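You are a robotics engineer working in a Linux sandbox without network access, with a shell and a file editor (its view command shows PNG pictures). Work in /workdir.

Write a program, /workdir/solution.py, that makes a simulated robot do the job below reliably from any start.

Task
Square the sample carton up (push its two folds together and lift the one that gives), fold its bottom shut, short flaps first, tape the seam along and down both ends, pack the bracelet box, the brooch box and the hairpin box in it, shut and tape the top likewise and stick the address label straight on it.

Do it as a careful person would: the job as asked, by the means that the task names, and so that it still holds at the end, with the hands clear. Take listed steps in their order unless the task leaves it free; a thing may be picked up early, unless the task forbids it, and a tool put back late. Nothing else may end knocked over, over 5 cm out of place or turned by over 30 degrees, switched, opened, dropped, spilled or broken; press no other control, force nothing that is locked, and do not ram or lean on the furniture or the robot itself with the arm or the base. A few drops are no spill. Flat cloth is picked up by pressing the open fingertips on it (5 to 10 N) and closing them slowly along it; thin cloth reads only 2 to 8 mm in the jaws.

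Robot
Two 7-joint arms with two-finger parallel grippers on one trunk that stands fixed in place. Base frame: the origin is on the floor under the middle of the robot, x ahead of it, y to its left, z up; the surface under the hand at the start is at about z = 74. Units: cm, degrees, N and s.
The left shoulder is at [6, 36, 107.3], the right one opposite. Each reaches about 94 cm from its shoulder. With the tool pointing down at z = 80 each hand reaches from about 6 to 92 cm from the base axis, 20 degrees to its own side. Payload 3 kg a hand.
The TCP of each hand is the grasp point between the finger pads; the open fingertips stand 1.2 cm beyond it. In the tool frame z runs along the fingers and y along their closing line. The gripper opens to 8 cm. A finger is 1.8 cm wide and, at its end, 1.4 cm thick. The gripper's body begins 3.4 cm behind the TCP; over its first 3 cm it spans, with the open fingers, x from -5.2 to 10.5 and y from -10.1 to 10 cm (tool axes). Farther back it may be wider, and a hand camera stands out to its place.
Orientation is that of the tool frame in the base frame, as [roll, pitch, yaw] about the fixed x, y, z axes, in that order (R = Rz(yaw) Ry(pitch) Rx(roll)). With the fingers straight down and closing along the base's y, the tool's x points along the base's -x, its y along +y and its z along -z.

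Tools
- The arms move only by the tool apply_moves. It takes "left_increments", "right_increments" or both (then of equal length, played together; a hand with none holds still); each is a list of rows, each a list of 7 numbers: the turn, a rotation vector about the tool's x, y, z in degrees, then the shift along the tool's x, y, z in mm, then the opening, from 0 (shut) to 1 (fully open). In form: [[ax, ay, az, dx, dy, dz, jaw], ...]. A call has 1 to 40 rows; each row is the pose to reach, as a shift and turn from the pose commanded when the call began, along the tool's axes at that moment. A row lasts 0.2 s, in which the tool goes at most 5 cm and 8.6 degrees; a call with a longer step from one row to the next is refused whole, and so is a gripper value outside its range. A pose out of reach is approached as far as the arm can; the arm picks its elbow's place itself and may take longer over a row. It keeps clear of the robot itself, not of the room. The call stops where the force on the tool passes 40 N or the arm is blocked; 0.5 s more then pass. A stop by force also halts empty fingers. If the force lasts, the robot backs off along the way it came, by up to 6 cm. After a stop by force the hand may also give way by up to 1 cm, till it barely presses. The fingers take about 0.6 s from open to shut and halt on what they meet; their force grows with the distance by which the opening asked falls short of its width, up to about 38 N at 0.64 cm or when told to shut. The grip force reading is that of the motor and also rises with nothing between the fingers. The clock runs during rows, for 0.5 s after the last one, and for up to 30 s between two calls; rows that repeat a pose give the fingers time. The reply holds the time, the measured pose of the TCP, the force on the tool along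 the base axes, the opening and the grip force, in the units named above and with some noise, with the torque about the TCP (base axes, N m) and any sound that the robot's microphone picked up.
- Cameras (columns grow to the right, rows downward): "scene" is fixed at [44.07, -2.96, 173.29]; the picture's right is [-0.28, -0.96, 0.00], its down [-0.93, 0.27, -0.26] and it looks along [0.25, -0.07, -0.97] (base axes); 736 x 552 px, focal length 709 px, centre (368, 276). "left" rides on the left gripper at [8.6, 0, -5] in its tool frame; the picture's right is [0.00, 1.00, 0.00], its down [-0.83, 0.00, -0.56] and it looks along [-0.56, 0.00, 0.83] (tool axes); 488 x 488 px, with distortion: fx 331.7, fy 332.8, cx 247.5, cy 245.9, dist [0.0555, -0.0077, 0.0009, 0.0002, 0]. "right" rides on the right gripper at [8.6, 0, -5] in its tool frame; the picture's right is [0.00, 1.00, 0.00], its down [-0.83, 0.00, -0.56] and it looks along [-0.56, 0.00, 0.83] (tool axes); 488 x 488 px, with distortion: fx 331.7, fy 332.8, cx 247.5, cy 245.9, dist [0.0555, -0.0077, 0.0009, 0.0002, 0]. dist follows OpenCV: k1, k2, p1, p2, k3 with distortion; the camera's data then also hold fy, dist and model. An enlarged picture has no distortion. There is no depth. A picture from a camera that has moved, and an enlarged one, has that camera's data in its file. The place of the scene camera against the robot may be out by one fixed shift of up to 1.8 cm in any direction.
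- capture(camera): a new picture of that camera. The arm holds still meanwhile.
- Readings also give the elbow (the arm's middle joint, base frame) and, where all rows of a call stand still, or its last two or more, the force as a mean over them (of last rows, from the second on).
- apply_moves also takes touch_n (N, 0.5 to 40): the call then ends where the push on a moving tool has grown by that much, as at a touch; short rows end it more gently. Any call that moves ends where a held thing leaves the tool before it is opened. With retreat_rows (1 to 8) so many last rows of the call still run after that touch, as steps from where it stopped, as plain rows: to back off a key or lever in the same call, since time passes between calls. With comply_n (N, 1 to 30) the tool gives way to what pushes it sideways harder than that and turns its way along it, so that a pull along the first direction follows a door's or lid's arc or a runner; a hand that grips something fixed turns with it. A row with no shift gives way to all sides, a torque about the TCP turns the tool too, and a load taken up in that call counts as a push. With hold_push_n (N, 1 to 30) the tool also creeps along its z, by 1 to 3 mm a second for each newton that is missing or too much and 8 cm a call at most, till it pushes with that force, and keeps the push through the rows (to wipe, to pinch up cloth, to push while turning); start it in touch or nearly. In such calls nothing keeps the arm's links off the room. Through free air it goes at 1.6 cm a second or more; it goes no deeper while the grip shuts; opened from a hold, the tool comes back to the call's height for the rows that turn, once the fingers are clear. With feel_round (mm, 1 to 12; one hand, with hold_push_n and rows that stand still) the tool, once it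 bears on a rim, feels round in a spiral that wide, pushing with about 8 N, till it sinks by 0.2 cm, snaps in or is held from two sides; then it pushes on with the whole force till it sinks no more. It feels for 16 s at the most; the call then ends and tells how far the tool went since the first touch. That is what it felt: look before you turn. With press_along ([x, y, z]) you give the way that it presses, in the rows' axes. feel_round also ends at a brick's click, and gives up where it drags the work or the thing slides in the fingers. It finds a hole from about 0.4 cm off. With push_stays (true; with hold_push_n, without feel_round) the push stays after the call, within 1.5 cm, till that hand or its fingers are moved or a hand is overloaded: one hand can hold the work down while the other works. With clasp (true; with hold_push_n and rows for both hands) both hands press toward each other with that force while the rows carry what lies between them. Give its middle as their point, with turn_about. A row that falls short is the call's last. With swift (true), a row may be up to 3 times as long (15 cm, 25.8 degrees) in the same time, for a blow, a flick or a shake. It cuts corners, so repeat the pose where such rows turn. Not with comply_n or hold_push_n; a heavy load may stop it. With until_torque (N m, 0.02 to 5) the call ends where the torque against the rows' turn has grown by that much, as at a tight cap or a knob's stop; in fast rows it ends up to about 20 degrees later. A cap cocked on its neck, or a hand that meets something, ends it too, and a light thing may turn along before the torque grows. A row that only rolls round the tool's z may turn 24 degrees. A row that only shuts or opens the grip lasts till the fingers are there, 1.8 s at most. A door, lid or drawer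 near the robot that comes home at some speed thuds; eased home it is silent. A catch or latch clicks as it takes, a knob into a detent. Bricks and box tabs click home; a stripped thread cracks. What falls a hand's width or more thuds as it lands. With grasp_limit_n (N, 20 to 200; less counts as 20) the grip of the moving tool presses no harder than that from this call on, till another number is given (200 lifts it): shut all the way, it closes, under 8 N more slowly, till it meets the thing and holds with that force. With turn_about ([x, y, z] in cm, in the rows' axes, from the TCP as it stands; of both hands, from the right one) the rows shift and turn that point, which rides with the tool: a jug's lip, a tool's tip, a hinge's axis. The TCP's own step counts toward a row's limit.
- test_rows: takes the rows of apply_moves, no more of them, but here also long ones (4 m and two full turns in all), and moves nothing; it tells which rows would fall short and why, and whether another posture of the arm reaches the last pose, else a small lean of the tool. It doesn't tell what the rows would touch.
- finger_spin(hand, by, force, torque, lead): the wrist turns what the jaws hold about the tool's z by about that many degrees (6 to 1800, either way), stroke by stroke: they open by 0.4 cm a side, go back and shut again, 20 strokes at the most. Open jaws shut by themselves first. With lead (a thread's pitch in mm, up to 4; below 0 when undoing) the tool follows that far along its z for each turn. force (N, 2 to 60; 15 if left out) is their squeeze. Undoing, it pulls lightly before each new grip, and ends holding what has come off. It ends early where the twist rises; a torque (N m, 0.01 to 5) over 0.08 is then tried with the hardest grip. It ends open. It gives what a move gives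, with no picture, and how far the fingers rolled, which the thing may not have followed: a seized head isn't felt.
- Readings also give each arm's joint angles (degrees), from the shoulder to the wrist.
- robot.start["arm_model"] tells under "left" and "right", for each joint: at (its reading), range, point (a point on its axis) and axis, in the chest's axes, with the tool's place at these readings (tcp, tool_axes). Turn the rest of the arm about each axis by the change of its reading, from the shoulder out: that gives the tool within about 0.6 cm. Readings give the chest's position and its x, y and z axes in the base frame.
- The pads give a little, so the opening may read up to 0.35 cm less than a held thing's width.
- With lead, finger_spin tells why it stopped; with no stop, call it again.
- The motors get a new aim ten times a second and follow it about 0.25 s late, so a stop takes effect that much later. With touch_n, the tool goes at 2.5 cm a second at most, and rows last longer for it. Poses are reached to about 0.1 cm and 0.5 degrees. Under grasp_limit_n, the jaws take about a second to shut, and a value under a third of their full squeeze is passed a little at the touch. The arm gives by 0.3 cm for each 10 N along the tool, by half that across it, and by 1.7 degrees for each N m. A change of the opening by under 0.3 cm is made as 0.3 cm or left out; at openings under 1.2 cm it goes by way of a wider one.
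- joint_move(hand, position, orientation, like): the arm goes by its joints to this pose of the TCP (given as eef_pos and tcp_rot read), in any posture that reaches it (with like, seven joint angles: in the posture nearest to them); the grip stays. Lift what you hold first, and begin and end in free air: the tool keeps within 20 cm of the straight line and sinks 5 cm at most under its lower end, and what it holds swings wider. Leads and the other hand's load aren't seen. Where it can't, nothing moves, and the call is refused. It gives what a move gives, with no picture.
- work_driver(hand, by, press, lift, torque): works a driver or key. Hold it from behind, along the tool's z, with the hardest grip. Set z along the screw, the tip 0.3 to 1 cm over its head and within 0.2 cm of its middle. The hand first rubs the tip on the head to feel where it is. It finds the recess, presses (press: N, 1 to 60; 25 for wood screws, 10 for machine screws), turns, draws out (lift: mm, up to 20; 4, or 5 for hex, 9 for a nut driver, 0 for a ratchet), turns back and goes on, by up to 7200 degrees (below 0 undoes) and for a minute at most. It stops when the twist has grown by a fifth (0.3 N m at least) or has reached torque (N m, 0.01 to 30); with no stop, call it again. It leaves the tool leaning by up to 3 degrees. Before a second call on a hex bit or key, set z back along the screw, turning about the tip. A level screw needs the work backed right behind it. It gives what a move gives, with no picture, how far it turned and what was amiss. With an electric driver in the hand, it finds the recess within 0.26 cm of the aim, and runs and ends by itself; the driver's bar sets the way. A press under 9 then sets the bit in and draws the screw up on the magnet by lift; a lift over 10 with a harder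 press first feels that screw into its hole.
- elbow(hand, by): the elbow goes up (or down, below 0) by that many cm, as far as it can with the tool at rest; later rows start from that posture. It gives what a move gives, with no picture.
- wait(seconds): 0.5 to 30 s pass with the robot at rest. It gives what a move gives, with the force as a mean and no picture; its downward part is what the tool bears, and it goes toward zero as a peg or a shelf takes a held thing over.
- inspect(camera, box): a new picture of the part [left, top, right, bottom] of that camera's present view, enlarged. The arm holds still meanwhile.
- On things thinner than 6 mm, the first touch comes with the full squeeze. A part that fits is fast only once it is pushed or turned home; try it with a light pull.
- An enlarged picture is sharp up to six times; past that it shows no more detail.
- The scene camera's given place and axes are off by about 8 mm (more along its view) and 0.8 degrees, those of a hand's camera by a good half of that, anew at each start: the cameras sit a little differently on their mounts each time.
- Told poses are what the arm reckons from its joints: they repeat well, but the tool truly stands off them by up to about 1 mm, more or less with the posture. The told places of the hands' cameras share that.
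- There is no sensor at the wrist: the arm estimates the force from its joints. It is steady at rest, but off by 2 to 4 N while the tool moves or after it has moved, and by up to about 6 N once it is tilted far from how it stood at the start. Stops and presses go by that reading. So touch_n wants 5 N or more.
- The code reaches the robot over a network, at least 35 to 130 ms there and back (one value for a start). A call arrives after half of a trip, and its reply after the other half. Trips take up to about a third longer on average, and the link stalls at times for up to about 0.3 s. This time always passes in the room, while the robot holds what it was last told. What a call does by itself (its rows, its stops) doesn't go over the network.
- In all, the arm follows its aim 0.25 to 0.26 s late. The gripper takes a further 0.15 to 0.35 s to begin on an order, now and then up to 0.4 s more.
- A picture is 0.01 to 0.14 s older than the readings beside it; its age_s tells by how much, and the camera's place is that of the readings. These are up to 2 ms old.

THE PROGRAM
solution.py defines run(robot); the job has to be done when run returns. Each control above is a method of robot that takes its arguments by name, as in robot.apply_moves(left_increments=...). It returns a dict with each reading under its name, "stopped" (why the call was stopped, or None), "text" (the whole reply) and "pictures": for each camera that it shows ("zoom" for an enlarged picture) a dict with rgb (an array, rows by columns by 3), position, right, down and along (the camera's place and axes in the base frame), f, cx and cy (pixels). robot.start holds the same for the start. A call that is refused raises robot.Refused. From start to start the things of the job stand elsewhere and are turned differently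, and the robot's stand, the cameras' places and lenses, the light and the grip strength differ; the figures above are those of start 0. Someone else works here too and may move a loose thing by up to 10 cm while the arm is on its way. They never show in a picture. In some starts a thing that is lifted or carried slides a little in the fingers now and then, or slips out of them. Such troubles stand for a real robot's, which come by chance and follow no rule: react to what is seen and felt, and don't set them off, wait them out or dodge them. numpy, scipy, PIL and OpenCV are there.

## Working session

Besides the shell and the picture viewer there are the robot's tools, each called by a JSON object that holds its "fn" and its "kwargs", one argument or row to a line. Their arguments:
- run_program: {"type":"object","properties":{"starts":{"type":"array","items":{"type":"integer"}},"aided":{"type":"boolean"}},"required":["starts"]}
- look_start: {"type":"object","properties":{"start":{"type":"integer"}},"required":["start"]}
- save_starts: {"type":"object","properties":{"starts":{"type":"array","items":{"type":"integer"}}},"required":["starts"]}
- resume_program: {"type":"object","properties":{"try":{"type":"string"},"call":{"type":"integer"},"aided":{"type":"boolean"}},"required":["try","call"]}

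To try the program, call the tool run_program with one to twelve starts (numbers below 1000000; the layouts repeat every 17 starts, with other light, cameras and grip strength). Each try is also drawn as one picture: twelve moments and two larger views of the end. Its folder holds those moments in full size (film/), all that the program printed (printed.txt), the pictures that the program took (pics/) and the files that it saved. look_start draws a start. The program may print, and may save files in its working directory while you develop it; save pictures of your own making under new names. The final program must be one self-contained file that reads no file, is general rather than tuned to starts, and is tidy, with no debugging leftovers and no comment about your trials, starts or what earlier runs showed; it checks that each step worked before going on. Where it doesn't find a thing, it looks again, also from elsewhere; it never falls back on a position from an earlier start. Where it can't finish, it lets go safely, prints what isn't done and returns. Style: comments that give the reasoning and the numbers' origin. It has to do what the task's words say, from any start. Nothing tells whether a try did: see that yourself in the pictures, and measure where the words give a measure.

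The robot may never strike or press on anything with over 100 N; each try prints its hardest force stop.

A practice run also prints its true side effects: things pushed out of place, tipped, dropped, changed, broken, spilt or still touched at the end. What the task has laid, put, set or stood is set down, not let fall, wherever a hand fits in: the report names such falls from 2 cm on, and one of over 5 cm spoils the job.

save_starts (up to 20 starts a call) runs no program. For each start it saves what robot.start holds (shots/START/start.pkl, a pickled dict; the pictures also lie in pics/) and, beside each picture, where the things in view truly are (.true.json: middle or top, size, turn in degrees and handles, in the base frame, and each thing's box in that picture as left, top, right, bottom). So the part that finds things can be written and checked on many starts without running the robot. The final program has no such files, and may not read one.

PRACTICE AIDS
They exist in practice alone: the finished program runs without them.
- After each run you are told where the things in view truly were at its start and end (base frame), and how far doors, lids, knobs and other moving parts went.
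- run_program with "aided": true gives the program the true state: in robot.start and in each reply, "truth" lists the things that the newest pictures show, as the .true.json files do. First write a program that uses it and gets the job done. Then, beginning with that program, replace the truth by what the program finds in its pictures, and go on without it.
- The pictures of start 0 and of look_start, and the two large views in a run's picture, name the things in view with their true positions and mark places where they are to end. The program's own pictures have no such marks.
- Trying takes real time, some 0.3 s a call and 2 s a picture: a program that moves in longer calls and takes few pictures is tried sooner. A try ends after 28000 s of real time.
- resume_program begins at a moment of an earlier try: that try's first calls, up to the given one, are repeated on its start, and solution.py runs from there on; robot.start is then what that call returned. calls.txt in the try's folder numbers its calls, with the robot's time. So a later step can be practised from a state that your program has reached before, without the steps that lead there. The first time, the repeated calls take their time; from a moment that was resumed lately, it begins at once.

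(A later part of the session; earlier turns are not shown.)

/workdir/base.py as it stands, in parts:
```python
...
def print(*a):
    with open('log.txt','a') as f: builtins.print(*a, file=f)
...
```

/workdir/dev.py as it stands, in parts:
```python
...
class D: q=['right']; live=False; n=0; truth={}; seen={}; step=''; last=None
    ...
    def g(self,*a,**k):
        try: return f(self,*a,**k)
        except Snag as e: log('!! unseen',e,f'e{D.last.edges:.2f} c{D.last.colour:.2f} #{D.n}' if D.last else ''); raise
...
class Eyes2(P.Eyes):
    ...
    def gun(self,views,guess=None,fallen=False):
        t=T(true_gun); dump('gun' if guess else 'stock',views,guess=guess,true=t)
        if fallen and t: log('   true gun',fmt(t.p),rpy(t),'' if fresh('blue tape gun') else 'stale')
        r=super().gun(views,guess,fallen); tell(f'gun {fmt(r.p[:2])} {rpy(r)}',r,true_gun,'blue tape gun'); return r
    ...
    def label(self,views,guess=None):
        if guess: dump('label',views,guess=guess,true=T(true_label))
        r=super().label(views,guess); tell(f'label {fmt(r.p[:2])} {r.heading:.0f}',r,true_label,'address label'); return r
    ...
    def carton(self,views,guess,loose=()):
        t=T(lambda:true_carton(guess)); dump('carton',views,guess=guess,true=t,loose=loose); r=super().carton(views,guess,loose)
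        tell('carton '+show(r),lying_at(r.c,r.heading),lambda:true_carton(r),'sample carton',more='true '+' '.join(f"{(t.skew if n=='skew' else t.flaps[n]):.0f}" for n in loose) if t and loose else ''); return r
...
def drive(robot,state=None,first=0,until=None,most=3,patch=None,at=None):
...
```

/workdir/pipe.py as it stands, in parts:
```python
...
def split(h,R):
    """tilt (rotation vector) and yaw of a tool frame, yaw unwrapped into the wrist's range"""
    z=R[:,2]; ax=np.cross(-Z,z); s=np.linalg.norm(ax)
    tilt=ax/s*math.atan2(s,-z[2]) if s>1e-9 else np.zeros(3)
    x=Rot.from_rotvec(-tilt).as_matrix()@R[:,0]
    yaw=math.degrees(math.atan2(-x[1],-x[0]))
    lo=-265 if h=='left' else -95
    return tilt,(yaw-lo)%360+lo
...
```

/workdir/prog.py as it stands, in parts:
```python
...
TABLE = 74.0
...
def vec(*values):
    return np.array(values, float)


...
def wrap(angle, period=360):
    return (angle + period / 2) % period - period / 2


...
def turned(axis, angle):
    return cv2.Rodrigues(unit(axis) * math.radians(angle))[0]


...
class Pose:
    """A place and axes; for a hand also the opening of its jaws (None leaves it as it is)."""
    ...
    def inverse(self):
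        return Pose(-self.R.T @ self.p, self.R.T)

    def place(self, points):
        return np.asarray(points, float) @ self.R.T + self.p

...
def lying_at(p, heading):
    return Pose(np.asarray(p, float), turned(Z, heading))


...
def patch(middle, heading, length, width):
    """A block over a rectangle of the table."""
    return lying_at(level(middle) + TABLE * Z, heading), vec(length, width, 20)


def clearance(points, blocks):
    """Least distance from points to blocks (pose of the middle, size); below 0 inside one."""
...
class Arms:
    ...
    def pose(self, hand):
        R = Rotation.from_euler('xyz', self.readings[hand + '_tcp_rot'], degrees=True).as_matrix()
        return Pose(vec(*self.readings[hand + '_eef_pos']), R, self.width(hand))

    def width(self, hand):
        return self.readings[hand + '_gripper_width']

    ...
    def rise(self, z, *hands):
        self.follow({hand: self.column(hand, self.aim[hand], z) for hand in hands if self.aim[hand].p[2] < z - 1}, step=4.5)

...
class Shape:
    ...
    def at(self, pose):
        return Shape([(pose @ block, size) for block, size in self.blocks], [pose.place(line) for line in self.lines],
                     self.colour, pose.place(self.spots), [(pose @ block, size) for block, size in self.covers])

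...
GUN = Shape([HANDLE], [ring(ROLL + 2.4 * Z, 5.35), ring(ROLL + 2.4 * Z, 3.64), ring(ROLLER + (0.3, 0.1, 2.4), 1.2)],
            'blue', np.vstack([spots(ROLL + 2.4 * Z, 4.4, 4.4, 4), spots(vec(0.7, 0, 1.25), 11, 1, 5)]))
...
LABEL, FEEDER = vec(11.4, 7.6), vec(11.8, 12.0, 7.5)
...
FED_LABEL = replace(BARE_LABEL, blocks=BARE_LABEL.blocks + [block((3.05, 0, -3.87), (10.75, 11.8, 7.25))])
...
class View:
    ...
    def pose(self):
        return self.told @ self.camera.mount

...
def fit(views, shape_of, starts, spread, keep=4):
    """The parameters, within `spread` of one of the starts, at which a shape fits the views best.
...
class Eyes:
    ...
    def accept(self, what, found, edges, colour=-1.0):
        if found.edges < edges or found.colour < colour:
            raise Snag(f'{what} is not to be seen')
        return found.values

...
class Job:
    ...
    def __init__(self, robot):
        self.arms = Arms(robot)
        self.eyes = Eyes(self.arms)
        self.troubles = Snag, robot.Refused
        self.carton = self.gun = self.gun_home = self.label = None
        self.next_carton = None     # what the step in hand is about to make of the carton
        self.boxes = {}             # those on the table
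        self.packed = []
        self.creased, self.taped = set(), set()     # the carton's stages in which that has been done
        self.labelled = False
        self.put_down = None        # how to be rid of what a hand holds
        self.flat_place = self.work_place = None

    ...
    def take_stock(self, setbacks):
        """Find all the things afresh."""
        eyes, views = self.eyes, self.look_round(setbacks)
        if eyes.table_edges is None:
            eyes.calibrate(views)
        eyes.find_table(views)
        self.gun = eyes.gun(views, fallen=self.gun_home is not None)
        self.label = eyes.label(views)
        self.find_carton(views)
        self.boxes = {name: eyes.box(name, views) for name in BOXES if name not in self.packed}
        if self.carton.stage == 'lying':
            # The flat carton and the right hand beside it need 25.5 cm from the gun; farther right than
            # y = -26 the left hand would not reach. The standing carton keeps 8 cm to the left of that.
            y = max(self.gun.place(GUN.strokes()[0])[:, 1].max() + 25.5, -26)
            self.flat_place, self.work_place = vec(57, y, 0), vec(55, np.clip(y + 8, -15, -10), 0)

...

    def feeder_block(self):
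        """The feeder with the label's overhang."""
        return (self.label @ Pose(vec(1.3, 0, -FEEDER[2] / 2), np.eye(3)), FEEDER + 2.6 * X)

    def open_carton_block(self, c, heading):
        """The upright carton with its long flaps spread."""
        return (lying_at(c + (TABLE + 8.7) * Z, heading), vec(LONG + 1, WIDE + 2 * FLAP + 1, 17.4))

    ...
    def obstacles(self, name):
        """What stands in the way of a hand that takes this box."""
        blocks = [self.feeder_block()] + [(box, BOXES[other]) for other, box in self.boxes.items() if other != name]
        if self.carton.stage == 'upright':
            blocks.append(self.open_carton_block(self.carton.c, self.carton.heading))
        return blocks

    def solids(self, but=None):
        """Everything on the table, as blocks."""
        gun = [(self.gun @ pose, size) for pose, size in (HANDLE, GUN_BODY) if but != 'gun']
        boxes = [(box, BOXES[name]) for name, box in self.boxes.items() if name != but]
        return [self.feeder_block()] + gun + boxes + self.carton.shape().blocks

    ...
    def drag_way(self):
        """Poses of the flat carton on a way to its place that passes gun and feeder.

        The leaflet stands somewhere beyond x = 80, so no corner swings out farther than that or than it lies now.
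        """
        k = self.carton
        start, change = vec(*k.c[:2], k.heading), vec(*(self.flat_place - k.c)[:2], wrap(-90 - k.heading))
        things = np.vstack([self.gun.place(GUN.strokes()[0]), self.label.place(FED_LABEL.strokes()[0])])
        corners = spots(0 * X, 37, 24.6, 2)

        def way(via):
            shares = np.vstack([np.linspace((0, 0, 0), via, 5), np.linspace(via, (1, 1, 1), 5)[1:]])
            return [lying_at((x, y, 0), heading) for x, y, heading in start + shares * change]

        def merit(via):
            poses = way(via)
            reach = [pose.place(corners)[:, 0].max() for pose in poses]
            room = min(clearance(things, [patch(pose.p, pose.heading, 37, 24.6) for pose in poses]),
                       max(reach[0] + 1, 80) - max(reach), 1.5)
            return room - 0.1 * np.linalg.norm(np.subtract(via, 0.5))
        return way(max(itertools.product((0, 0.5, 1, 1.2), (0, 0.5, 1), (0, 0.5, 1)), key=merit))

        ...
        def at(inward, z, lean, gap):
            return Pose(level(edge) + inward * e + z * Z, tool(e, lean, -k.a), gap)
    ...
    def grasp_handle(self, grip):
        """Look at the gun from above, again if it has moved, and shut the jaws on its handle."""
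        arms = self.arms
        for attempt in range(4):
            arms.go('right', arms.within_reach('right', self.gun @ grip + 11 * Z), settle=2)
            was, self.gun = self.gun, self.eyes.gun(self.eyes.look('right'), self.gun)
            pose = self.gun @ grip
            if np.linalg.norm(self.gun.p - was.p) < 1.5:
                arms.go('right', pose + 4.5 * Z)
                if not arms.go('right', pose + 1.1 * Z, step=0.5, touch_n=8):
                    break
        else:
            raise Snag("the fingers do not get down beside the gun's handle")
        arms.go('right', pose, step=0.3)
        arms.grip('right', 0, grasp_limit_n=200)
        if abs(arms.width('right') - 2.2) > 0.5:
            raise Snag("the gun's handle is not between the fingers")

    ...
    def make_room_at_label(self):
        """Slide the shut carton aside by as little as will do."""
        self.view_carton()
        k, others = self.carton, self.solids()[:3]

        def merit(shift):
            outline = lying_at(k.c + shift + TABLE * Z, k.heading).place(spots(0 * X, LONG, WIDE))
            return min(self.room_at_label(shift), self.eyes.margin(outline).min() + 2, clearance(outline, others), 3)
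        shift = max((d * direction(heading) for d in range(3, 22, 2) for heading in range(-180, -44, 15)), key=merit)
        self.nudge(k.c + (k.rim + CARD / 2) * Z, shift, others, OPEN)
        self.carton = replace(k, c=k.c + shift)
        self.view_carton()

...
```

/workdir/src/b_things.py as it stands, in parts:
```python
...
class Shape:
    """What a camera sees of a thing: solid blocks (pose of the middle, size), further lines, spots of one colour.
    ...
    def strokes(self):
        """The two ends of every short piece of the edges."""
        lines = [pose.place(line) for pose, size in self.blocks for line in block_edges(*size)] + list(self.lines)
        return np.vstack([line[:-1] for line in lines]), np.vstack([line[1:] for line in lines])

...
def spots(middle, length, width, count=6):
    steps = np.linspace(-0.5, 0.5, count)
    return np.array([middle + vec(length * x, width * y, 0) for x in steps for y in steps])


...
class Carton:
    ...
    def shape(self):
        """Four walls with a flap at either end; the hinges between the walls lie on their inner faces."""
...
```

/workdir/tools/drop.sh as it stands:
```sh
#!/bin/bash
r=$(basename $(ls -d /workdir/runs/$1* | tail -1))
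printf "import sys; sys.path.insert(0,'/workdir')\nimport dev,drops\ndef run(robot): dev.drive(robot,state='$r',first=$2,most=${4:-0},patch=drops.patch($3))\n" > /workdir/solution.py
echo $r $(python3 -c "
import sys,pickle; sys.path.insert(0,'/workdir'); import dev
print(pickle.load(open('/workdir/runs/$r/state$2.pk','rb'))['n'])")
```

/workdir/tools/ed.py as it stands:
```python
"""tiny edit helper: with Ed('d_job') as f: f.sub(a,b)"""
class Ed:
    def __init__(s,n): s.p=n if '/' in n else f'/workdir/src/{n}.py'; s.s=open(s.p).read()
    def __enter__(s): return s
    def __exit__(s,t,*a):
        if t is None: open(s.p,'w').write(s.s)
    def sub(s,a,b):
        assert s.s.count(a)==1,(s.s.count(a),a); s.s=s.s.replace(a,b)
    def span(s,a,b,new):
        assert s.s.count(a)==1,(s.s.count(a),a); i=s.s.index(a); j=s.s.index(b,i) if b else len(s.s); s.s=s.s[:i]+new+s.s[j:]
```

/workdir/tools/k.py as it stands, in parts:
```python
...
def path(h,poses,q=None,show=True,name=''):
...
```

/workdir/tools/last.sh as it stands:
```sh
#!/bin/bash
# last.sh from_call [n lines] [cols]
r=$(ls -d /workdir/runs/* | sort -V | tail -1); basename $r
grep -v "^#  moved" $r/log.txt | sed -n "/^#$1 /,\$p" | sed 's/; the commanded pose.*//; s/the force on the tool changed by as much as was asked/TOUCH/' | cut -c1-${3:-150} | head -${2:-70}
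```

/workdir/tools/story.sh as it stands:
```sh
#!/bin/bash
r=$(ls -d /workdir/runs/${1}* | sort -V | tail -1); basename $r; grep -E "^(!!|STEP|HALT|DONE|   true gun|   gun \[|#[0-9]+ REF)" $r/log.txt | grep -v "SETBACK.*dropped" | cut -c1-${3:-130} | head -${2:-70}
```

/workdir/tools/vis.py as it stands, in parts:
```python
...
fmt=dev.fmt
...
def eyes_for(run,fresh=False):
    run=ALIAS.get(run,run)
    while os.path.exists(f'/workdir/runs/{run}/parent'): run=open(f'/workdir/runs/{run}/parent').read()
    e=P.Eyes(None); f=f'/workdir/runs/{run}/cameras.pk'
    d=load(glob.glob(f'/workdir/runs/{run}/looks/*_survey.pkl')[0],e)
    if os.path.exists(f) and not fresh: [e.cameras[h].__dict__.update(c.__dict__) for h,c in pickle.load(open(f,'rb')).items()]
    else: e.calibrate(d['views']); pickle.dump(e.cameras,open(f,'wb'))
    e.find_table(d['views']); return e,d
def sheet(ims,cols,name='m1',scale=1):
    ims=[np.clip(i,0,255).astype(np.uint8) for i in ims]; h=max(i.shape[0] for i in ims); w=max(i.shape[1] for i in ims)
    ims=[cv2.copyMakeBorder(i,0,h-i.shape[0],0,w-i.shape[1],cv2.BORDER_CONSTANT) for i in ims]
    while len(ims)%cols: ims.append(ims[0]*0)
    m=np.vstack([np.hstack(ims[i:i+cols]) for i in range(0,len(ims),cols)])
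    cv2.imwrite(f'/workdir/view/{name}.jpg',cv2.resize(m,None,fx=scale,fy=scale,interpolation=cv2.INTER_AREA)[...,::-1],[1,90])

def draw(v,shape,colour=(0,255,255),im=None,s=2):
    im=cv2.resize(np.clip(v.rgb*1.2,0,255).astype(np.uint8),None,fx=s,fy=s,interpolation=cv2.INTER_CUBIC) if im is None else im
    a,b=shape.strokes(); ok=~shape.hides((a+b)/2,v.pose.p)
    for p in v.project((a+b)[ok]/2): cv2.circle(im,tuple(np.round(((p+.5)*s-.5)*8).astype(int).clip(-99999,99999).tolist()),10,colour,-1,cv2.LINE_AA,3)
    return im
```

View /workdir/view/m1.jpg

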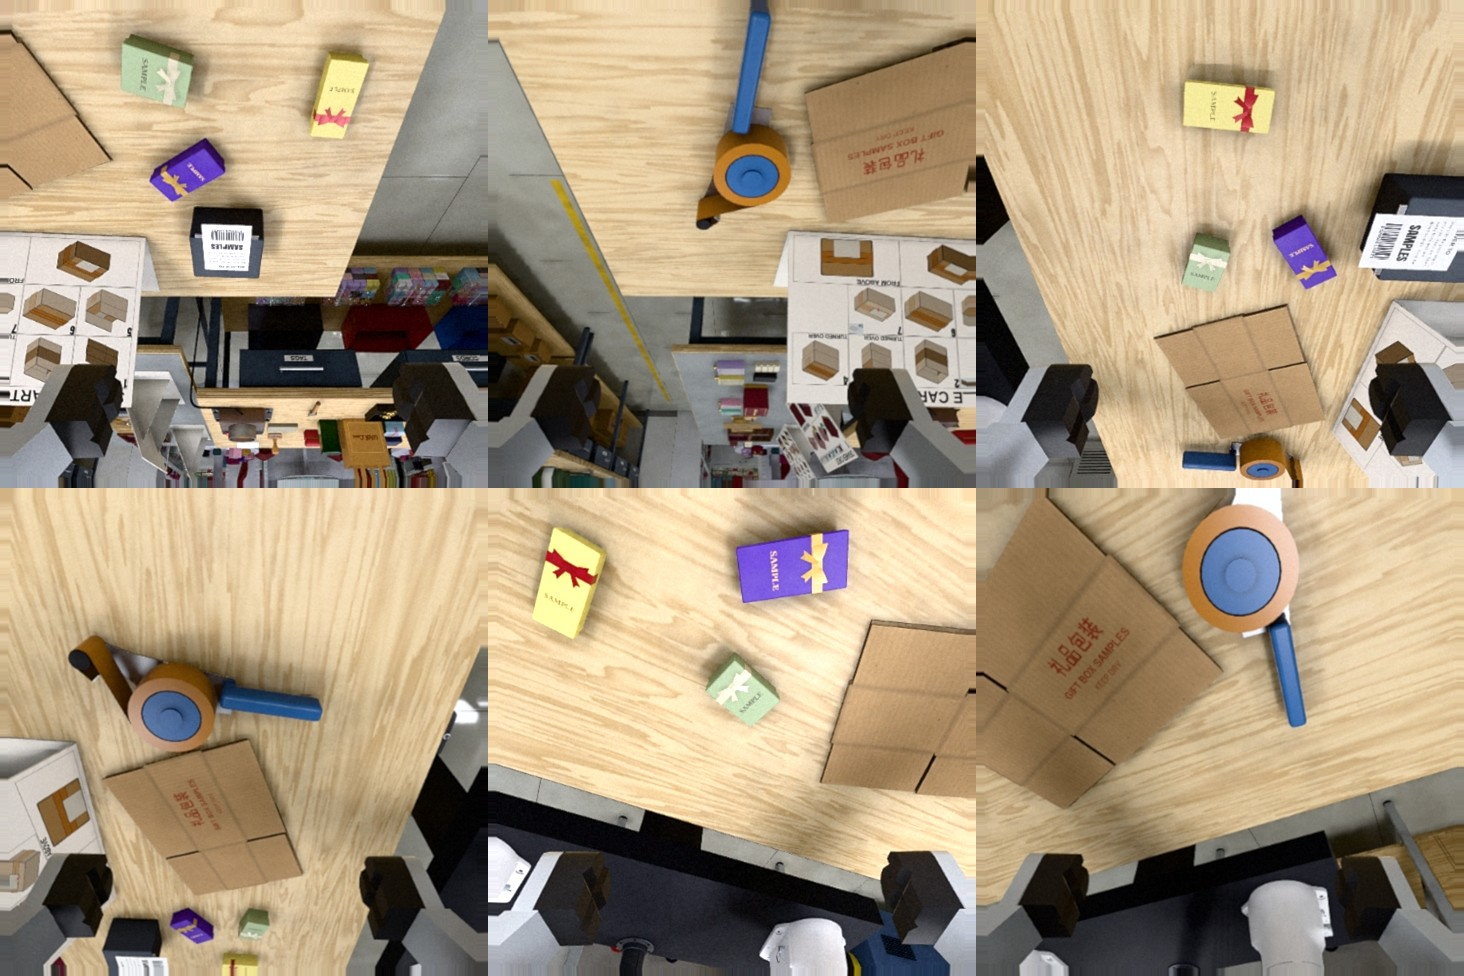

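```bash
cd /workdir && cat > /tmp/p4.py <<'E'
from ed import Ed
with Ed('b_things') as f:
    f.sub("""

# The open fingers' sharp""","""
# The leaflet is a tent of card. Its axes: from the middle of its front edge to the back, to the left, up.
PANEL = Pose(vec(4.82, 0, 13.25), turned(Y, -70))
LEAFLET = Shape([(PANEL, (28.2, 42, 0.1))], (), 'white', PANEL.place(spots(0.1 * Z, 26, 40, 12)))

# The open fingers' sharp""")
with Ed('c_eyes') as f:
    f.sub("""    def stuck_label(""","""    def leaflet(self, views):
        \"\"\"It stands at the back of the table and faces the robot.\"\"\"
        starts = list(itertools.product(range(78, 103, 8), range(-48, 1, 8), (-10, 10)))
        x, y, heading = self.accept('the leaflet', fit(
            views, lambda values: LEAFLET.at(lying_at((*values[:2], TABLE), values[2])), starts, (4, 4, 10), keep=8), 0.3, 0.1)
        return lying_at((x, y, TABLE), heading)

    def stuck_label(""")
E
PYTHONPATH=tools python3 /tmp/p4.py; cat > /tmp/e4.py <<'E'
import sys; sys.path.insert(0,'/workdir/tools')
from vis import *
ims=[]
for f in sorted(glob.glob('/workdir/runs/*/looks/*_survey.pkl')):
    run=f.split('/')[3]
    try: e,d=eyes_for(run)
    except Exception as x: print(run,'skip'); continue
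    t=time.time()
    try: g=e.leaflet(d['views'])
    except Snag: print(run,'UNSEEN',dev.D.last); continue
    tr=d['truth'].get('leaflet'); L=dev.D.last
    print(run,len(d['views']),fmt(g.place(9.65*X)[:2]),round(g.heading),f'e{L.edges:.2f} c{L.colour:.2f} {time.time()-t:.1f}s',tr and (tr['centre'],tr['yaw']+90))
    ims+=[draw(v,LEAFLET.at(g),s=1,colour=(255,0,0)) for v in d['views'][:2]]
sheet(ims[-12:],4,scale=.7)
E
python3 /tmp/e4.py
```

```text
066_start4 6 [100.1 -21.5] -1 e0.47 c0.14 1.3s None
067_start4 6 [100.1 -21.5] -2 e0.47 c0.14 1.2s None
074_start0 6 [97.2 -16.5] 3 e0.44 c0.15 1.2s None
074_start13 6 [103.4 -28.7] 5 e0.64 c0.22 1.2s ([102.6, -28.6, 87.3], 4.0)
074_start3 6 [101.4 -40.0] 3 e0.52 c0.30 1.1s ([100.9, -40.5, 87.3], 3.0)
074_start7 6 [107.5 -31.2] -1 e0.63 c0.28 1.3s None
074_start8 6 [93.3 -40.5] -4 e0.51 c0.31 1.5s ([92.9, -40.7, 87.3], -4.0)
074_start9 6 [104.2 -23.2] 5 e0.47 c0.12 1.1s None
075_start17 6 [97.3 -16.7] 3 e0.36 c0.32 1.4s None
075_start24 6 [107.5 -31.0] -1 e0.41 c0.43 1.4s None
076_start35 6 [90.8 -29.6] 13 e0.39 c0.31 1.7s ([90.6, -30.2, 87.3], 12.0)
076_start36 6 [98.5 -40.5] 0 e0.32 c0.39 1.4s ([98.1, -40.8, 87.3], 0.0)
076_start39 6 [96.8 -25.1] -5 e0.33 c0.28 1.5s None
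076_start40 6 [97.9 -34.7] 4 e0.39 c0.40 1.3s None
076_start44 6 [96.4 -22.2] 4 e0.39 c0.25 1.3s None
076_start46 6 [105.2 -27.4] -1 e0.41 c0.36 1.2s None
```

View /workdir/view/m1.jpg

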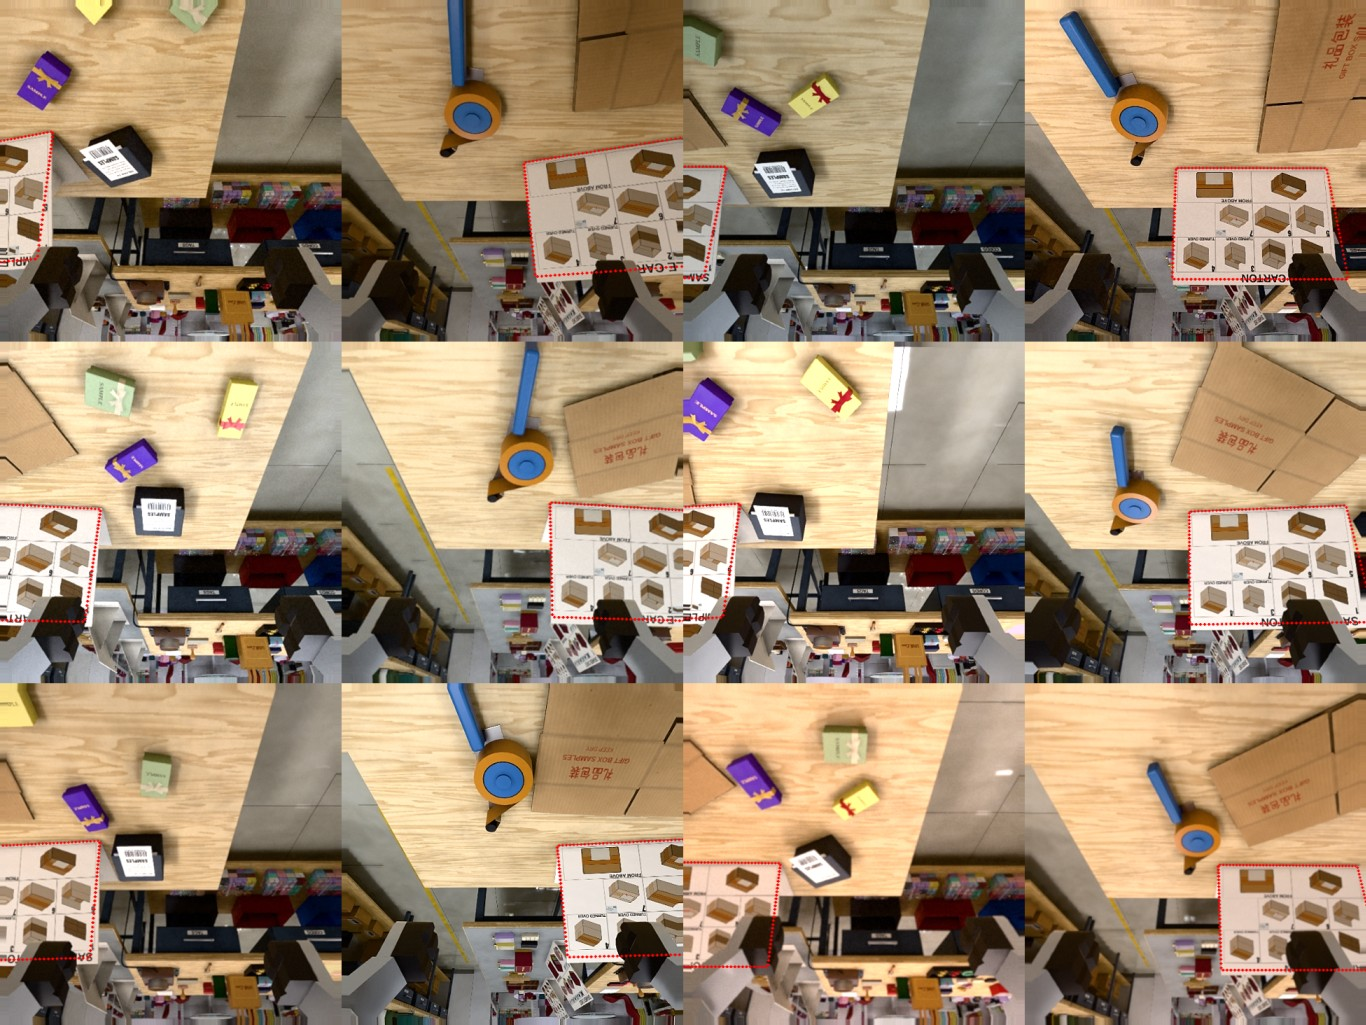

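```bash
cd /workdir && cat > /tmp/p5.py <<'E'
from ed import Ed
with Ed('c_eyes') as f:
    f.sub("keep=8), 0.3, 0.1)","keep=8), 0.15)")
with Ed('d_job') as f:
    f.sub("self.gun_home = self.label = None","self.gun_home = self.label = self.leaflet = None")
    f.sub("        self.label = eyes.label(views)\n","        self.label, self.leaflet = eyes.label(views), eyes.leaflet(views)\n")
    f.span("    def feeder_block(self):","    def open_carton_block",'''    def fixtures(self):
        """The feeder with the label's overhang, and the leaflet's front."""
        return [(self.label @ lying_at((1.3, 0, -FEEDER[2] / 2), 0), FEEDER + 2.6 * X),
                (self.leaflet @ PANEL @ lying_at(-5 * Z, 0), (28.2, 42, 10))]

''')
    f.sub("blocks = [self.feeder_block()] + [(box","blocks = self.fixtures() + [(box")
    f.sub("return [self.feeder_block()] + gun + boxes + self.carton.shape().blocks","return self.fixtures() + gun + boxes + (self.carton.shape().blocks if but != 'carton' else [])")
    f.sub("self.solids()[:3]","self.solids(but='carton')")
    f.span('''        """Poses of the flat carton on a way''',"        def way(via):",'''        """Poses of the flat carton on a way to its place that passes gun, feeder and leaflet."""
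        k = self.carton
        start, change = vec(*k.c[:2], k.heading), vec(*(self.flat_place - k.c)[:2], wrap(-90 - k.heading))
        things = np.vstack([self.gun.place(GUN.strokes()[0]), self.label.place(FED_LABEL.strokes()[0]),
                            self.leaflet.place(np.linspace(-21 * Y, 21 * Y, 22))])

''')
    f.span("            poses = way(via)\n","            return room - 0.1","""            room = min(clearance(things, [patch(pose.p, pose.heading, 37, 24.6) for pose in way(via)]), 1.5)
""")
    f.sub("if abs(arms.width('right') - 2.2) > 0.5:","if not 1.7 < arms.width('right') < 3.6:       # it measures 2.2 by 3.1")
E
PYTHONPATH=tools python3 /tmp/p5.py; cat > solution.py <<'E'
import sys; sys.path.insert(0,'/workdir')
import dev,drops
def run(robot): dev.drive(robot,state='082_start39',first=10,at=348,most=1,patch=drops.patch([(-12.7,-4,-10),(2,3),(-12.7,-1,-10),(-5,1.3,0),(6,1.3,35),(12.7,-3,66)]))
E
python3 -c "import dev"
```

```text
(no output)
```

{"fn": "resume_program", "kwargs": {
  "try": "082_start39",
  "call": 348,
  "aided": true
}}

```text
start 39: the program ran to its end; ended at 1022 s after 118 calls; force stops 0; side effects: none; picture: runs/085_start39/film.png
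truly, at the start (base frame, cm): sample carton middle [62.5, -17.8, 74.2], turned -71.0 degrees; bracelet box middle [71.6, 7.7, 75.6], turned -147.0 degrees; sample carton inside top [58.5, -19.2, 81.8], turned -71.0 degrees; brooch box middle [57.3, 6.3, 75.8], turned -18.0 degrees; hairpin box middle [60.4, 27.7, 75.5], turned -96.0 degrees; address label middle [82.8, 13.3, 81.5], turned -93.0 degrees; sample carton back bottom flap middle [59.3, -34.8, 75.1], turned to 0.0 degrees (shut 90.0, open 0.0); sample carton front bottom flap middle [54.3, -20.7, 74.2], turned to 0.0 degrees (shut 90.0, open 0.0); sample carton left bottom flap middle [53.5, -17.2, 74.8], turned to 0.0 degrees (shut 90.0, open 0.0); sample carton back wall middle [67.4, -32.0, 75.1], turned to 178.0 degrees (shut 90.0, open 0.0); sample carton left wall middle [61.3, -14.5, 74.8], turned to 2.0 degrees (shut 90.0, open 0.0); sample carton back top flap middle [75.6, -29.1, 75.1], turned to 0.0 degrees (shut 90.0, open 0.0); sample carton front top flap middle [70.6, -15.0, 74.2], turned to 0.0 degrees (shut 90.0, open 0.0); sample carton left top flap middle [69.1, -11.8, 74.8], turned to 0.0 degrees (shut 90.0, open 0.0); blue tape gun middle [65.3, -52.8, 76.9], turned -8.0 degrees; label feeder middle [85.4, 13.2, 77.7], turned -93.0 degrees
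truly, at the end (base frame, cm): sample carton middle [45.0, -9.2, 86.4], turned -55.0 degrees; bracelet box middle [44.1, 28.1, 75.6], turned -90.0 degrees; sample carton inside top [51.3, -4.7, 90.6], turned -55.0 degrees; brooch box middle [74.1, 30.0, 75.8], turned -90.0 degrees; hairpin box middle [60.4, 27.7, 75.5], turned -96.0 degrees; address label middle [82.8, 13.3, 81.5], turned -93.0 degrees; blue tape gun middle [65.0, -47.7, 76.9], turned -18.0 degrees; sample carton right top flap middle [57.9, -14.1, 78.2], turned to 1.4 degrees (shut 90.0, open 0.0); sample carton right wall middle [57.9, -14.2, 86.4], turned to 87.4 degrees (shut 90.0, open 0.0); sample carton right bottom flap middle [55.9, -11.0, 90.3], turned to 98.4 degrees (shut 90.0, open 0.0); sample carton front top flap middle [45.0, -9.2, 77.8], turned to -0.6 degrees (shut 90.0, open 0.0); sample carton front bottom flap middle [48.2, -7.0, 91.2], turned to 90.4 degrees (shut 90.0, open 0.0); sample carton back bottom flap middle [54.8, -3.1, 91.2], turned to 90.5 degrees (shut 90.0, open 0.0); sample carton back top flap middle [57.9, -0.9, 77.8], turned to 1.3 degrees (shut 90.0, open 0.0); sample carton left wall middle [45.1, 4.1, 86.4], turned to 87.4 degrees (shut 90.0, open 0.0)
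truly, parts that move: sample carton back bottom flap turns from 90 (shut) to 0 (open) degrees: 0 at the start, 0 to 90.5 on the way, 90.5 at the end; sample carton front bottom flap turns from 90 (shut) to 0 (open) degrees: 0 at the start, 0 to 90.5 on the way, 90.4 at the end; sample carton left bottom flap turns from 90 (shut) to 0 (open) degrees: 0 at the start, 0 to 97.1 on the way, 96.9 at the end; sample carton back wall turns from 90 (shut) to 0 (open) degrees: 178 at the start, 92.6 to 178 on the way, 92.6 at the end; sample carton left wall turns from 90 (shut) to 0 (open) degrees: 2 at the start, 2 to 87.4 on the way, 87.4 at the end; sample carton back top flap turns from 90 (shut) to 0 (open) degrees: 0 at the start, 0 to 1.5 on the way, 1.3 at the end; sample carton front top flap turns from 90 (shut) to 0 (open) degrees: 0 at the start, -0.6 to 0 on the way, -0.6 at the end; sample carton left top flap turns from 90 (shut) to 0 (open) degrees: 0 at the start, -1 to 0 on the way, -1 at the end
Setback: dropped
Setback: the right hand fell short of its pose
Setback: the right hand fell short of its pose
```

```bash
cd /workdir && tools/story.sh 085
```

```text
085_start39
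   true gun [76.2 -44.2 77.2] [-90 -21 124] 
   gun [76.2 -44.3] [-90 -21 124] err[-0.0 -0.0] -0.2 e0.58 c0.92 
STEP 10 right_gun call 371
   gun [76.2 -44.5] [-90 -21 123] err[-0.3 -0.1] -0.7 e0.55 c1.00 
   gun [53.8 -47.6] [0 0 -12] err[-0.0 -0.1] 0.7 e0.68 c1.00 
STEP 11 slide_carton call 388
STEP 12 drop_test call 404
   gun [53.8 -47.6] [0 0 -12] err[0.0 -0.1] 0.6 e0.76 c0.96 
!! DROP (-12.7, -4, -10)
   true gun [74.9 -44.5 77.2] [-90 -21 118] 
   gun [75.0 -44.5] [-90 -21 118] err[-0.0 -0.0] 0.2 e0.56 c0.92 
STEP 13 right_gun call 446
   gun [74.8 -44.9] [-90 -21 116] err[-0.3 -0.1] -1.8 e0.52 c1.00 
!! SETBACK #462 the right hand fell short of its pose right_gun:1629 go:224
!! SETBACK #466 the right hand fell short of its pose take_stock:981 look_round:971
HALT 466
```

```bash
cd /workdir && tools/last.sh 377 30 150; tools/last.sh 452 20 170; cat runs/085_start39/calls.txt | sed -n '462,466p' | cut -c1-300
```

```text
085_start39
#377 a R[78.2 -47.7 80.3] F[1 -2 -2] w4.8 
#378 a R[78.2 -47.7 76.9] F[-0 -2 -2] w4.8 
#379 a R[78.3 -47.7 75.7] F[0 -4 -0] w4.8 
#380 a R[78.3 -47.7 75.7] F[1 -4 -1] w3.4/22 
#381 a R[78.2 -47.8 106.0] F[0 -3 -8] w3.4/22 
#382 a R[68.5 -55.3 105.8] F[1 -3 -7] w3.4/21 
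#383 a R[49.2 -48.3 82.0] F[1 -1 -2] w3.4/22 
#384 a R[48.9 -48.2 77.0] F[1 -1 -4] w3.4/22 
#385 a R[49.8 -45.3 78.4] F[-0 -2 -0] w3.4/22 
#386 a R[49.8 -45.3 78.4] F[1 -4 -1] w8.0 
#387 a R[56.3 -50.9 92.9] F[1 -3 -2] w8.0 
   gun [53.8 -47.6] [0 0 -12] err[-0.0 -0.1] 0.7 e0.68 c1.00 
STEP 11 slide_carton call 388
#389 a R[56.3 -50.9 107.2] F[2 -2 -0] w8.0 
#390 j R[58.4 -16.5 107.2] F[1 -1 -2] w8.0 q[2 2 19 116 -1 62 -103] el139 
#391 j L[43.7 4.9 107.2] F[2 2 -0] w8.0 q[39 -10 0 130 0 60 -16] el140 
   carton bot [50.9 -5.9] h-55.3 sk87 l111 r112 n90 f90 err[-0.1 0.0] -0.3 e0.32 c0.00 
#394 j R[59.7 -18.5 106.0] F[-1 -5 -1] w8.0 q[-11 18 16 101 37 90 -128] el135 
#395 j L[42.2 6.7 106.0] F[1 2 0] w8.0 q[47 -22 -0 153 96 6 -102] el140 
#396 a L[42.2 6.7 88.8] F[-1 1 -1] w8.0 R[59.6 -18.5 88.8] F[0 -5 -1] w8.0 
#397 a L[43.7 4.7 88.8] F[-4 6 -0] w8.0 R[58.2 -16.6 88.8] F[2 -8 -2] w8.0 
#398 a L[48.6 -2.5 88.7] F[-4 6 0] w8.0 R[61.4 -24.8 88.9] F[3 -8 -1] w8.0 
#399 a L[47.1 0.1 88.8] F[0 -0 -0] w8.0 R[62.9 -27.4 88.8] F[0 -5 -2] w8.0 
#400 a L[47.0 0.1 107.2] F[0 1 -1] w8.0 R[62.9 -27.4 107.2] F[0 -2 -2] w8.0 
#401 j R[61.4 -24.8 107.2] F[1 -1 -2] w8.0 q[8 3 3 115 -0 62 -108] el138 
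#402 j L[48.5 -2.2 107.2] F[3 0 -0] w8.0 q[43 4 -1 114 0 62 -18] el138 
   carton bot [56.1 -12.8] h-57.3 sk87 l111 r112 n90 f90 err[-0.2 -0.0] -0.3 e0.34 c0.00 
STEP 12 drop_test call 404
#405 j L[44.9 42.1 108.0] F[2 1 -2] w8.0 q[-8 -28 -0 145 0 62 -9] el139 
#406 j R[58.9 -48.8 104.0] F[-1 -2 -2] w8.0 q[-106 68 103 136 -88 63 -130] el121 
085_start39
#452 a R[76.4 -48.3 80.3] F[-1 -2 -2] w4.8 
#453 a R[76.4 -48.3 76.9] F[-1 -5 -0] w4.8 
#454 a R[76.4 -48.3 75.8] F[1 -4 -3] w4.8 
#455 a R[76.4 -48.3 75.8] F[0 -3 -2] w3.4/22 
#456 a R[76.5 -48.3 105.9] F[-2 -3 -5] w3.4/21 
#457 a R[68.5 -55.3 105.9] F[1 -3 -5] w3.4/22 
#458 a R[49.3 -48.3 81.9] F[-0 -5 -2] w3.4/22 
#459 a R[48.9 -48.2 76.9] F[1 -2 -1] w3.4/22 
#460 a R[49.8 -45.4 78.4] F[-1 -0 -2] w3.4/22 q[49 61 -54 110 -163 -33 14] el118 
#461 a R[49.9 -45.3 78.5] F[1 -2 -1] w8.0 q[50 62 -54 110 -163 -33 14] el118 
#462 a R[49.7 -45.3 78.4] F[-0 -2 1] w8.0 q[50 62 -54 110 -163 -33 14] el118  right hand out of reach, approached as far as the arm can: row 1 (row 1: joint 5, 6 at its e
!! SETBACK #462 the right hand fell short of its pose right_gun:1629 go:224
#463 a L[45.0 42.0 108.0] F[2 2 0] w8.0 
#464 a R[49.8 -45.3 78.5] F[0 -2 1] w8.0 q[50 61 -54 110 -163 -33 14] el118 
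#465 a R[49.7 -44.7 79.4] F[1 -2 -2] w8.0 q[51 60 -55 112 -163 -33 14] el119  right hand out of reach, approached as far as the arm can: row 2 (row 2: joint 5, 6 at its e
#466 a L[45.0 42.0 110.1] F[1 2 -0] w8.0 R[49.6 -44.7 80.3] F[-1 -2 -1] w8.0 q[52 58 -56 113 -164 -33 13] el120  right hand out of reach, approached as far as the arm can
!! SETBACK #466 the right hand fell short of its pose take_stock:981 look_round:971
HALT 466
462 1016.7 s apply_moves
463 1018.5 s apply_moves
464 1020.3 s apply_moves
465 1021.3 s apply_moves
466 1022.1 s apply_moves
```

View /workdir/runs/085_start39/film.png

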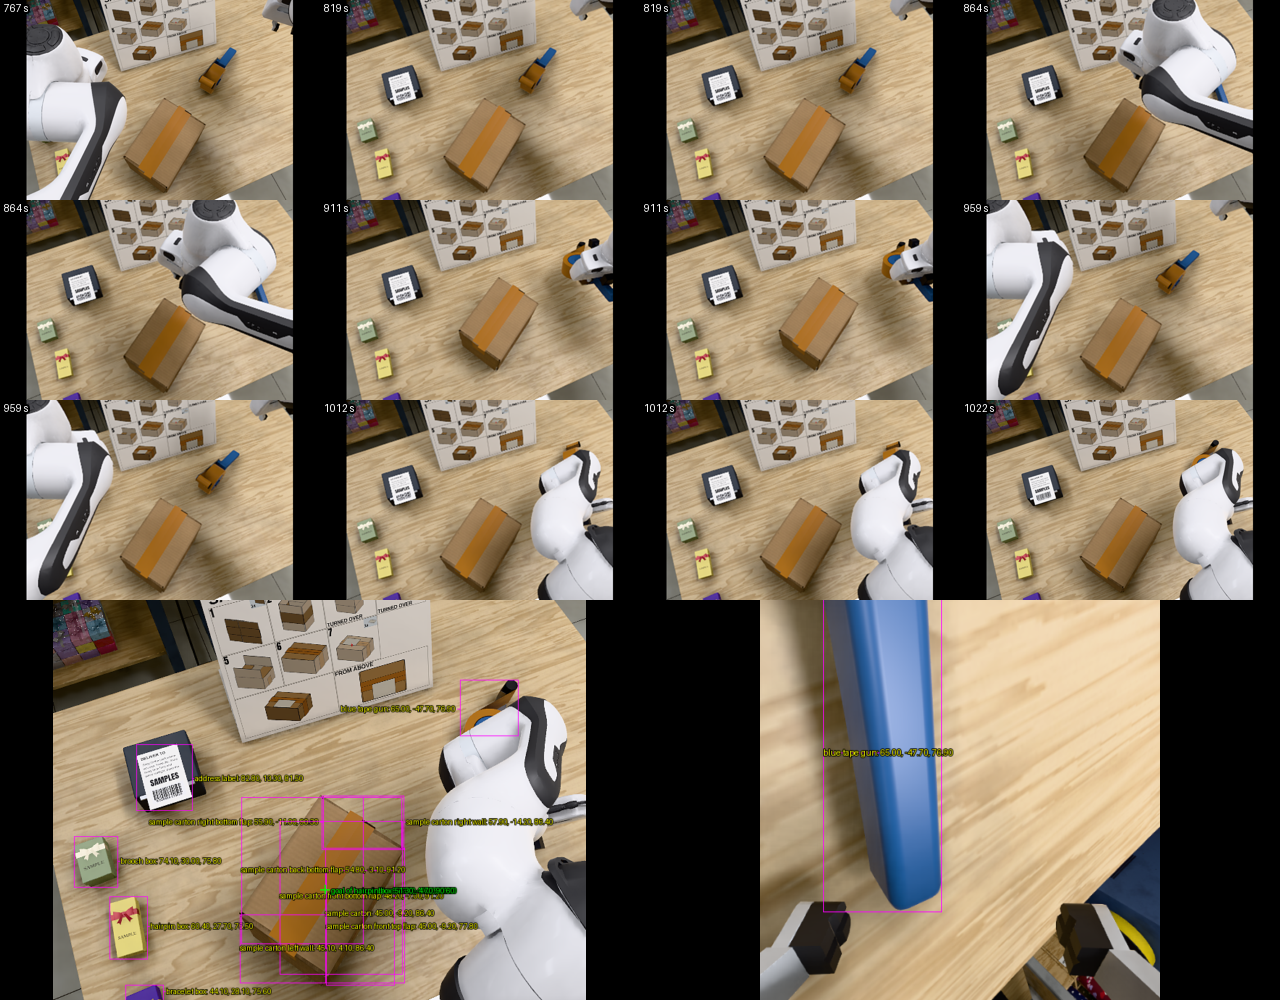

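```bash
cd /workdir && cat > /tmp/p6.py <<'E'
from ed import Ed
with Ed('a_base') as f:
    f.sub('''    @staticmethod
    def posture(''','''    def unwind(self, hand, z):
        """Raise the whole arm about its shoulder. That works even where the wrist's joints are at their limits."""
        shoulder = lying_at(SHOULDER[hand], 0)
        way = [self.aim[hand]]
        axis = np.cross(way[0].p - shoulder.p, Z)
        while way[-1].p[2] < z:
            way.append(shoulder @ Pose(0 * X, turned(axis, 3)) @ shoulder.inverse() @ way[-1])
        self.go(hand, way)

    @staticmethod
    def posture(''')
with Ed('d_job') as f:
    f.sub("np.interp(angle, (45, 90), (40, 12))","np.interp(angle, (25, 55), (40, 12))")
    f.sub("""                    arms.rise(108, hand)
""","""                    arms.rise(110, hand)
            if arms.aim[hand].p[2] < 104:
                with contextlib.suppress(*self.troubles):
                    arms.unwind(hand, 110)
""")
E
PYTHONPATH=tools python3 /tmp/p6.py; tools/drop.sh 085 13 "[(2,3),(-12.7,-1,-10),(-5,1.3,0),(6,1.3,35),(12.7,-3,66)]" 1
```

```text
085_start39 446
```

{"fn": "resume_program", "kwargs": {
  "try": "085_start39",
  "call": 446,
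  "aided": true
}}

```text
start 39: the program ran to its end; ended at 1212 s after 124 calls; force stops 0; side effects: none; picture: runs/086_start39/film.png
truly, at the start (base frame, cm): sample carton middle [62.5, -17.8, 74.2], turned -71.0 degrees; bracelet box middle [71.6, 7.7, 75.6], turned -147.0 degrees; sample carton inside top [58.5, -19.2, 81.8], turned -71.0 degrees; brooch box middle [57.3, 6.3, 75.8], turned -18.0 degrees; hairpin box middle [60.4, 27.7, 75.5], turned -96.0 degrees; address label middle [82.8, 13.3, 81.5], turned -93.0 degrees; sample carton back bottom flap middle [59.3, -34.8, 75.1], turned to 0.0 degrees (shut 90.0, open 0.0); sample carton front bottom flap middle [54.3, -20.7, 74.2], turned to 0.0 degrees (shut 90.0, open 0.0); sample carton left bottom flap middle [53.5, -17.2, 74.8], turned to 0.0 degrees (shut 90.0, open 0.0); sample carton back wall middle [67.4, -32.0, 75.1], turned to 178.0 degrees (shut 90.0, open 0.0); sample carton left wall middle [61.3, -14.5, 74.8], turned to 2.0 degrees (shut 90.0, open 0.0); sample carton back top flap middle [75.6, -29.1, 75.1], turned to 0.0 degrees (shut 90.0, open 0.0); sample carton front top flap middle [70.6, -15.0, 74.2], turned to 0.0 degrees (shut 90.0, open 0.0); sample carton left top flap middle [69.1, -11.8, 74.8], turned to 0.0 degrees (shut 90.0, open 0.0); blue tape gun middle [65.3, -52.8, 76.9], turned -8.0 degrees; label feeder middle [85.4, 13.2, 77.7], turned -93.0 degrees
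truly, at the end (base frame, cm): sample carton middle [48.1, -16.1, 86.4], turned -61.0 degrees; bracelet box middle [44.1, 28.1, 75.6], turned -90.0 degrees; sample carton inside top [54.8, -12.4, 90.6], turned -61.0 degrees; brooch box middle [74.1, 30.0, 75.8], turned -90.0 degrees; hairpin box middle [60.4, 27.7, 75.5], turned -96.0 degrees; address label middle [82.8, 13.3, 81.5], turned -93.0 degrees; sample carton right wall middle [60.4, -22.4, 86.4], turned to 87.4 degrees (shut 90.0, open 0.0); sample carton right top flap middle [60.3, -22.4, 78.2], turned to 1.5 degrees (shut 90.0, open 0.0); blue tape gun middle [63.5, -27.4, 76.9], turned -160.0 degrees; sample carton right bottom flap middle [58.7, -19.1, 90.3], turned to 98.3 degrees (shut 90.0, open 0.0); sample carton back wall middle [61.8, -9.2, 86.4], turned to 92.6 degrees (shut 90.0, open 0.0); sample carton back top flap middle [61.7, -9.3, 77.8], turned to 1.4 degrees (shut 90.0, open 0.0); sample carton back bottom flap middle [58.5, -11.1, 91.2], turned to 90.5 degrees (shut 90.0, open 0.0); leaflet middle [96.2, -24.2, 87.3], turned -94.0 degrees; sample carton front bottom flap middle [51.4, -14.3, 91.2], turned to 90.4 degrees (shut 90.0, open 0.0); sample carton front top flap middle [48.0, -16.1, 77.8], turned to -0.8 degrees (shut 90.0, open 0.0)
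truly, parts that move: sample carton back bottom flap turns from 90 (shut) to 0 (open) degrees: 0 at the start, 0 to 90.5 on the way, 90.5 at the end; sample carton front bottom flap turns from 90 (shut) to 0 (open) degrees: 0 at the start, 0 to 90.5 on the way, 90.4 at the end; sample carton left bottom flap turns from 90 (shut) to 0 (open) degrees: 0 at the start, 0 to 97.1 on the way, 96.6 at the end; sample carton back wall turns from 90 (shut) to 0 (open) degrees: 178 at the start, 92.6 to 178 on the way, 92.6 at the end; sample carton left wall turns from 90 (shut) to 0 (open) degrees: 2 at the start, 2 to 87.4 on the way, 87.4 at the end; sample carton back top flap turns from 90 (shut) to 0 (open) degrees: 0 at the start, -0.5 to 1.8 on the way, 1.4 at the end; sample carton front top flap turns from 90 (shut) to 0 (open) degrees: 0 at the start, -1.3 to 0.5 on the way, -0.8 at the end; sample carton left top flap turns from 90 (shut) to 0 (open) degrees: 0 at the start, -1 to 0 on the way, -1 at the end
Setback: dropped
Setback: stopped in row 4 (right hand): the arm was blocked (forearm on something outside); the commanded pose is now the measured one
Setback: stopped in row 7 (right hand): the held thing left the tool; the commanded pose is now the measured one
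```

```bash
cd /workdir && tools/story.sh 086
```

```text
086_start39
STEP 13 right_gun call 446
   gun [75.7 -44.1] [-90 -21 123] err[-0.3 -0.1] -1.1 e0.57 c1.00 
   gun [55.0 -47.5] [0 0 -16] err[-0.0 -0.1] 0.7 e0.68 c0.98 
STEP 14 slide_carton call 463
STEP 15 drop_test call 479
   gun [55.1 -47.4] [0 0 -16] err[-0.0 -0.0] 0.5 e0.80 c1.00 
!! DROP (2, 3)
   true gun [70.8 -23.8 76.9] [0 0 -161] 
   gun [70.9 -23.8] [0 0 -161] err[-0.1 0.0] -0.2 e0.18 c0.58 
STEP 16 right_gun call 524
   gun [70.7 -23.8] [0 0 -161] err[0.1 0.0] -0.4 e0.77 c0.80 
!! SETBACK #532 stopped in row 4 (right hand): the arm was blocked (forearm on something outside); the commanded pose is now the m
   true gun [70.8 -23.8 76.9] [0 0 -161] 
   gun [70.8 -23.8] [0 0 -161] err[-0.0 0.0] -0.1 e0.16 c0.69 
STEP 17 right_gun call 560
   gun [70.7 -23.9] [0 0 -161] err[0.2 0.0] -0.3 e0.68 c1.00 
!! SETBACK #570 stopped in row 7 (right hand): the held thing left the tool; the commanded pose is now the measured one right_gun:
HALT 570
```

```bash
cd /workdir && tools/last.sh 525 12 150;  tools/last.sh 561 14 150
```

```text
086_start39
#525 j L[45.0 42.0 108.1] F[3 0 -0] w8.0 q[-9 -28 -0 145 0 62 -9] el139 
#526 j R[74.7 -22.5 105.1] F[-0 -4 -0] w8.0 q[-9 24 24 94 -10 55 -182] el133 
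#527 a R[74.7 -22.5 90.9] F[0 -1 -0] w4.8 
#528 a R[74.7 -22.5 87.8] F[1 -2 -1] w4.8 
   gun [70.7 -23.8] [0 0 -161] err[0.1 0.0] -0.4 e0.77 c0.80 
#530 a R[74.5 -22.6 81.5] F[0 -2 -0] w4.8 
#531 a R[74.5 -22.6 78.0] F[-1 -2 -1] w4.8 
#532 a R[75.0 -22.4 78.0] F[-0 -4 -0] w4.8 in row 4 (right hand): the arm was blocked (forearm on something outside)
!! SETBACK #532 stopped in row 4 (right hand): the arm was blocked (forearm on something outside)
#533 a L[45.0 42.0 108.0] F[3 0 -2] w8.0  the right forearm leant on something, up to 17 N hardest press of base, trunk or arm so far: 46 N
#534 a R[75.0 -22.4 77.9] F[0 -5 -0] w6.8  the right forearm leant on something, up to 8 N hardest press of base, trunk or arm so far: 46 N
#535 a R[74.2 -22.7 81.9] F[1 -4 -1] w6.8  the right forearm leant on something, up to 5 N hardest press of base, trunk or arm so far: 46 N
086_start39
#561 j L[45.0 42.0 108.0] F[3 1 -1] w8.0 q[-8 -27 -1 145 -0 62 -8] el139  hardest press of base, trunk or arm so far: 46 N
#562 j R[74.1 -22.6 105.2] F[1 -3 1] w8.0 q[5 50 15 44 -13 107 -184] el122  hardest press of base, trunk or arm so far: 46 N
#563 a R[74.6 -22.5 90.9] F[1 -3 1] w4.8  hardest press of base, trunk or arm so far: 46 N
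#564 a R[74.7 -22.4 87.9] F[-1 -2 -0] w4.8  hardest press of base, trunk or arm so far: 46 N
   gun [70.7 -23.9] [0 0 -161] err[0.2 0.0] -0.3 e0.68 c1.00 
#566 a R[74.5 -22.5 81.4] F[0 -4 -0] w4.8  hardest press of base, trunk or arm so far: 46 N
#567 a R[74.5 -22.6 78.0] F[0 -2 -0] w4.8  hardest press of base, trunk or arm so far: 46 N
#568 a R[74.5 -22.6 76.9] F[0 -3 -2] w4.8  hardest press of base, trunk or arm so far: 46 N
#569 a R[74.5 -22.6 76.9] F[1 -3 -2] w2.2/22  hardest press of base, trunk or arm so far: 46 N
#570 a R[74.5 -22.6 85.2] F[-2 -3 -1] w0.0/16 in row 7 (right hand): the held thing left the tool
!! SETBACK #570 stopped in row 7 (right hand): the held thing left the tool
HALT 570
```

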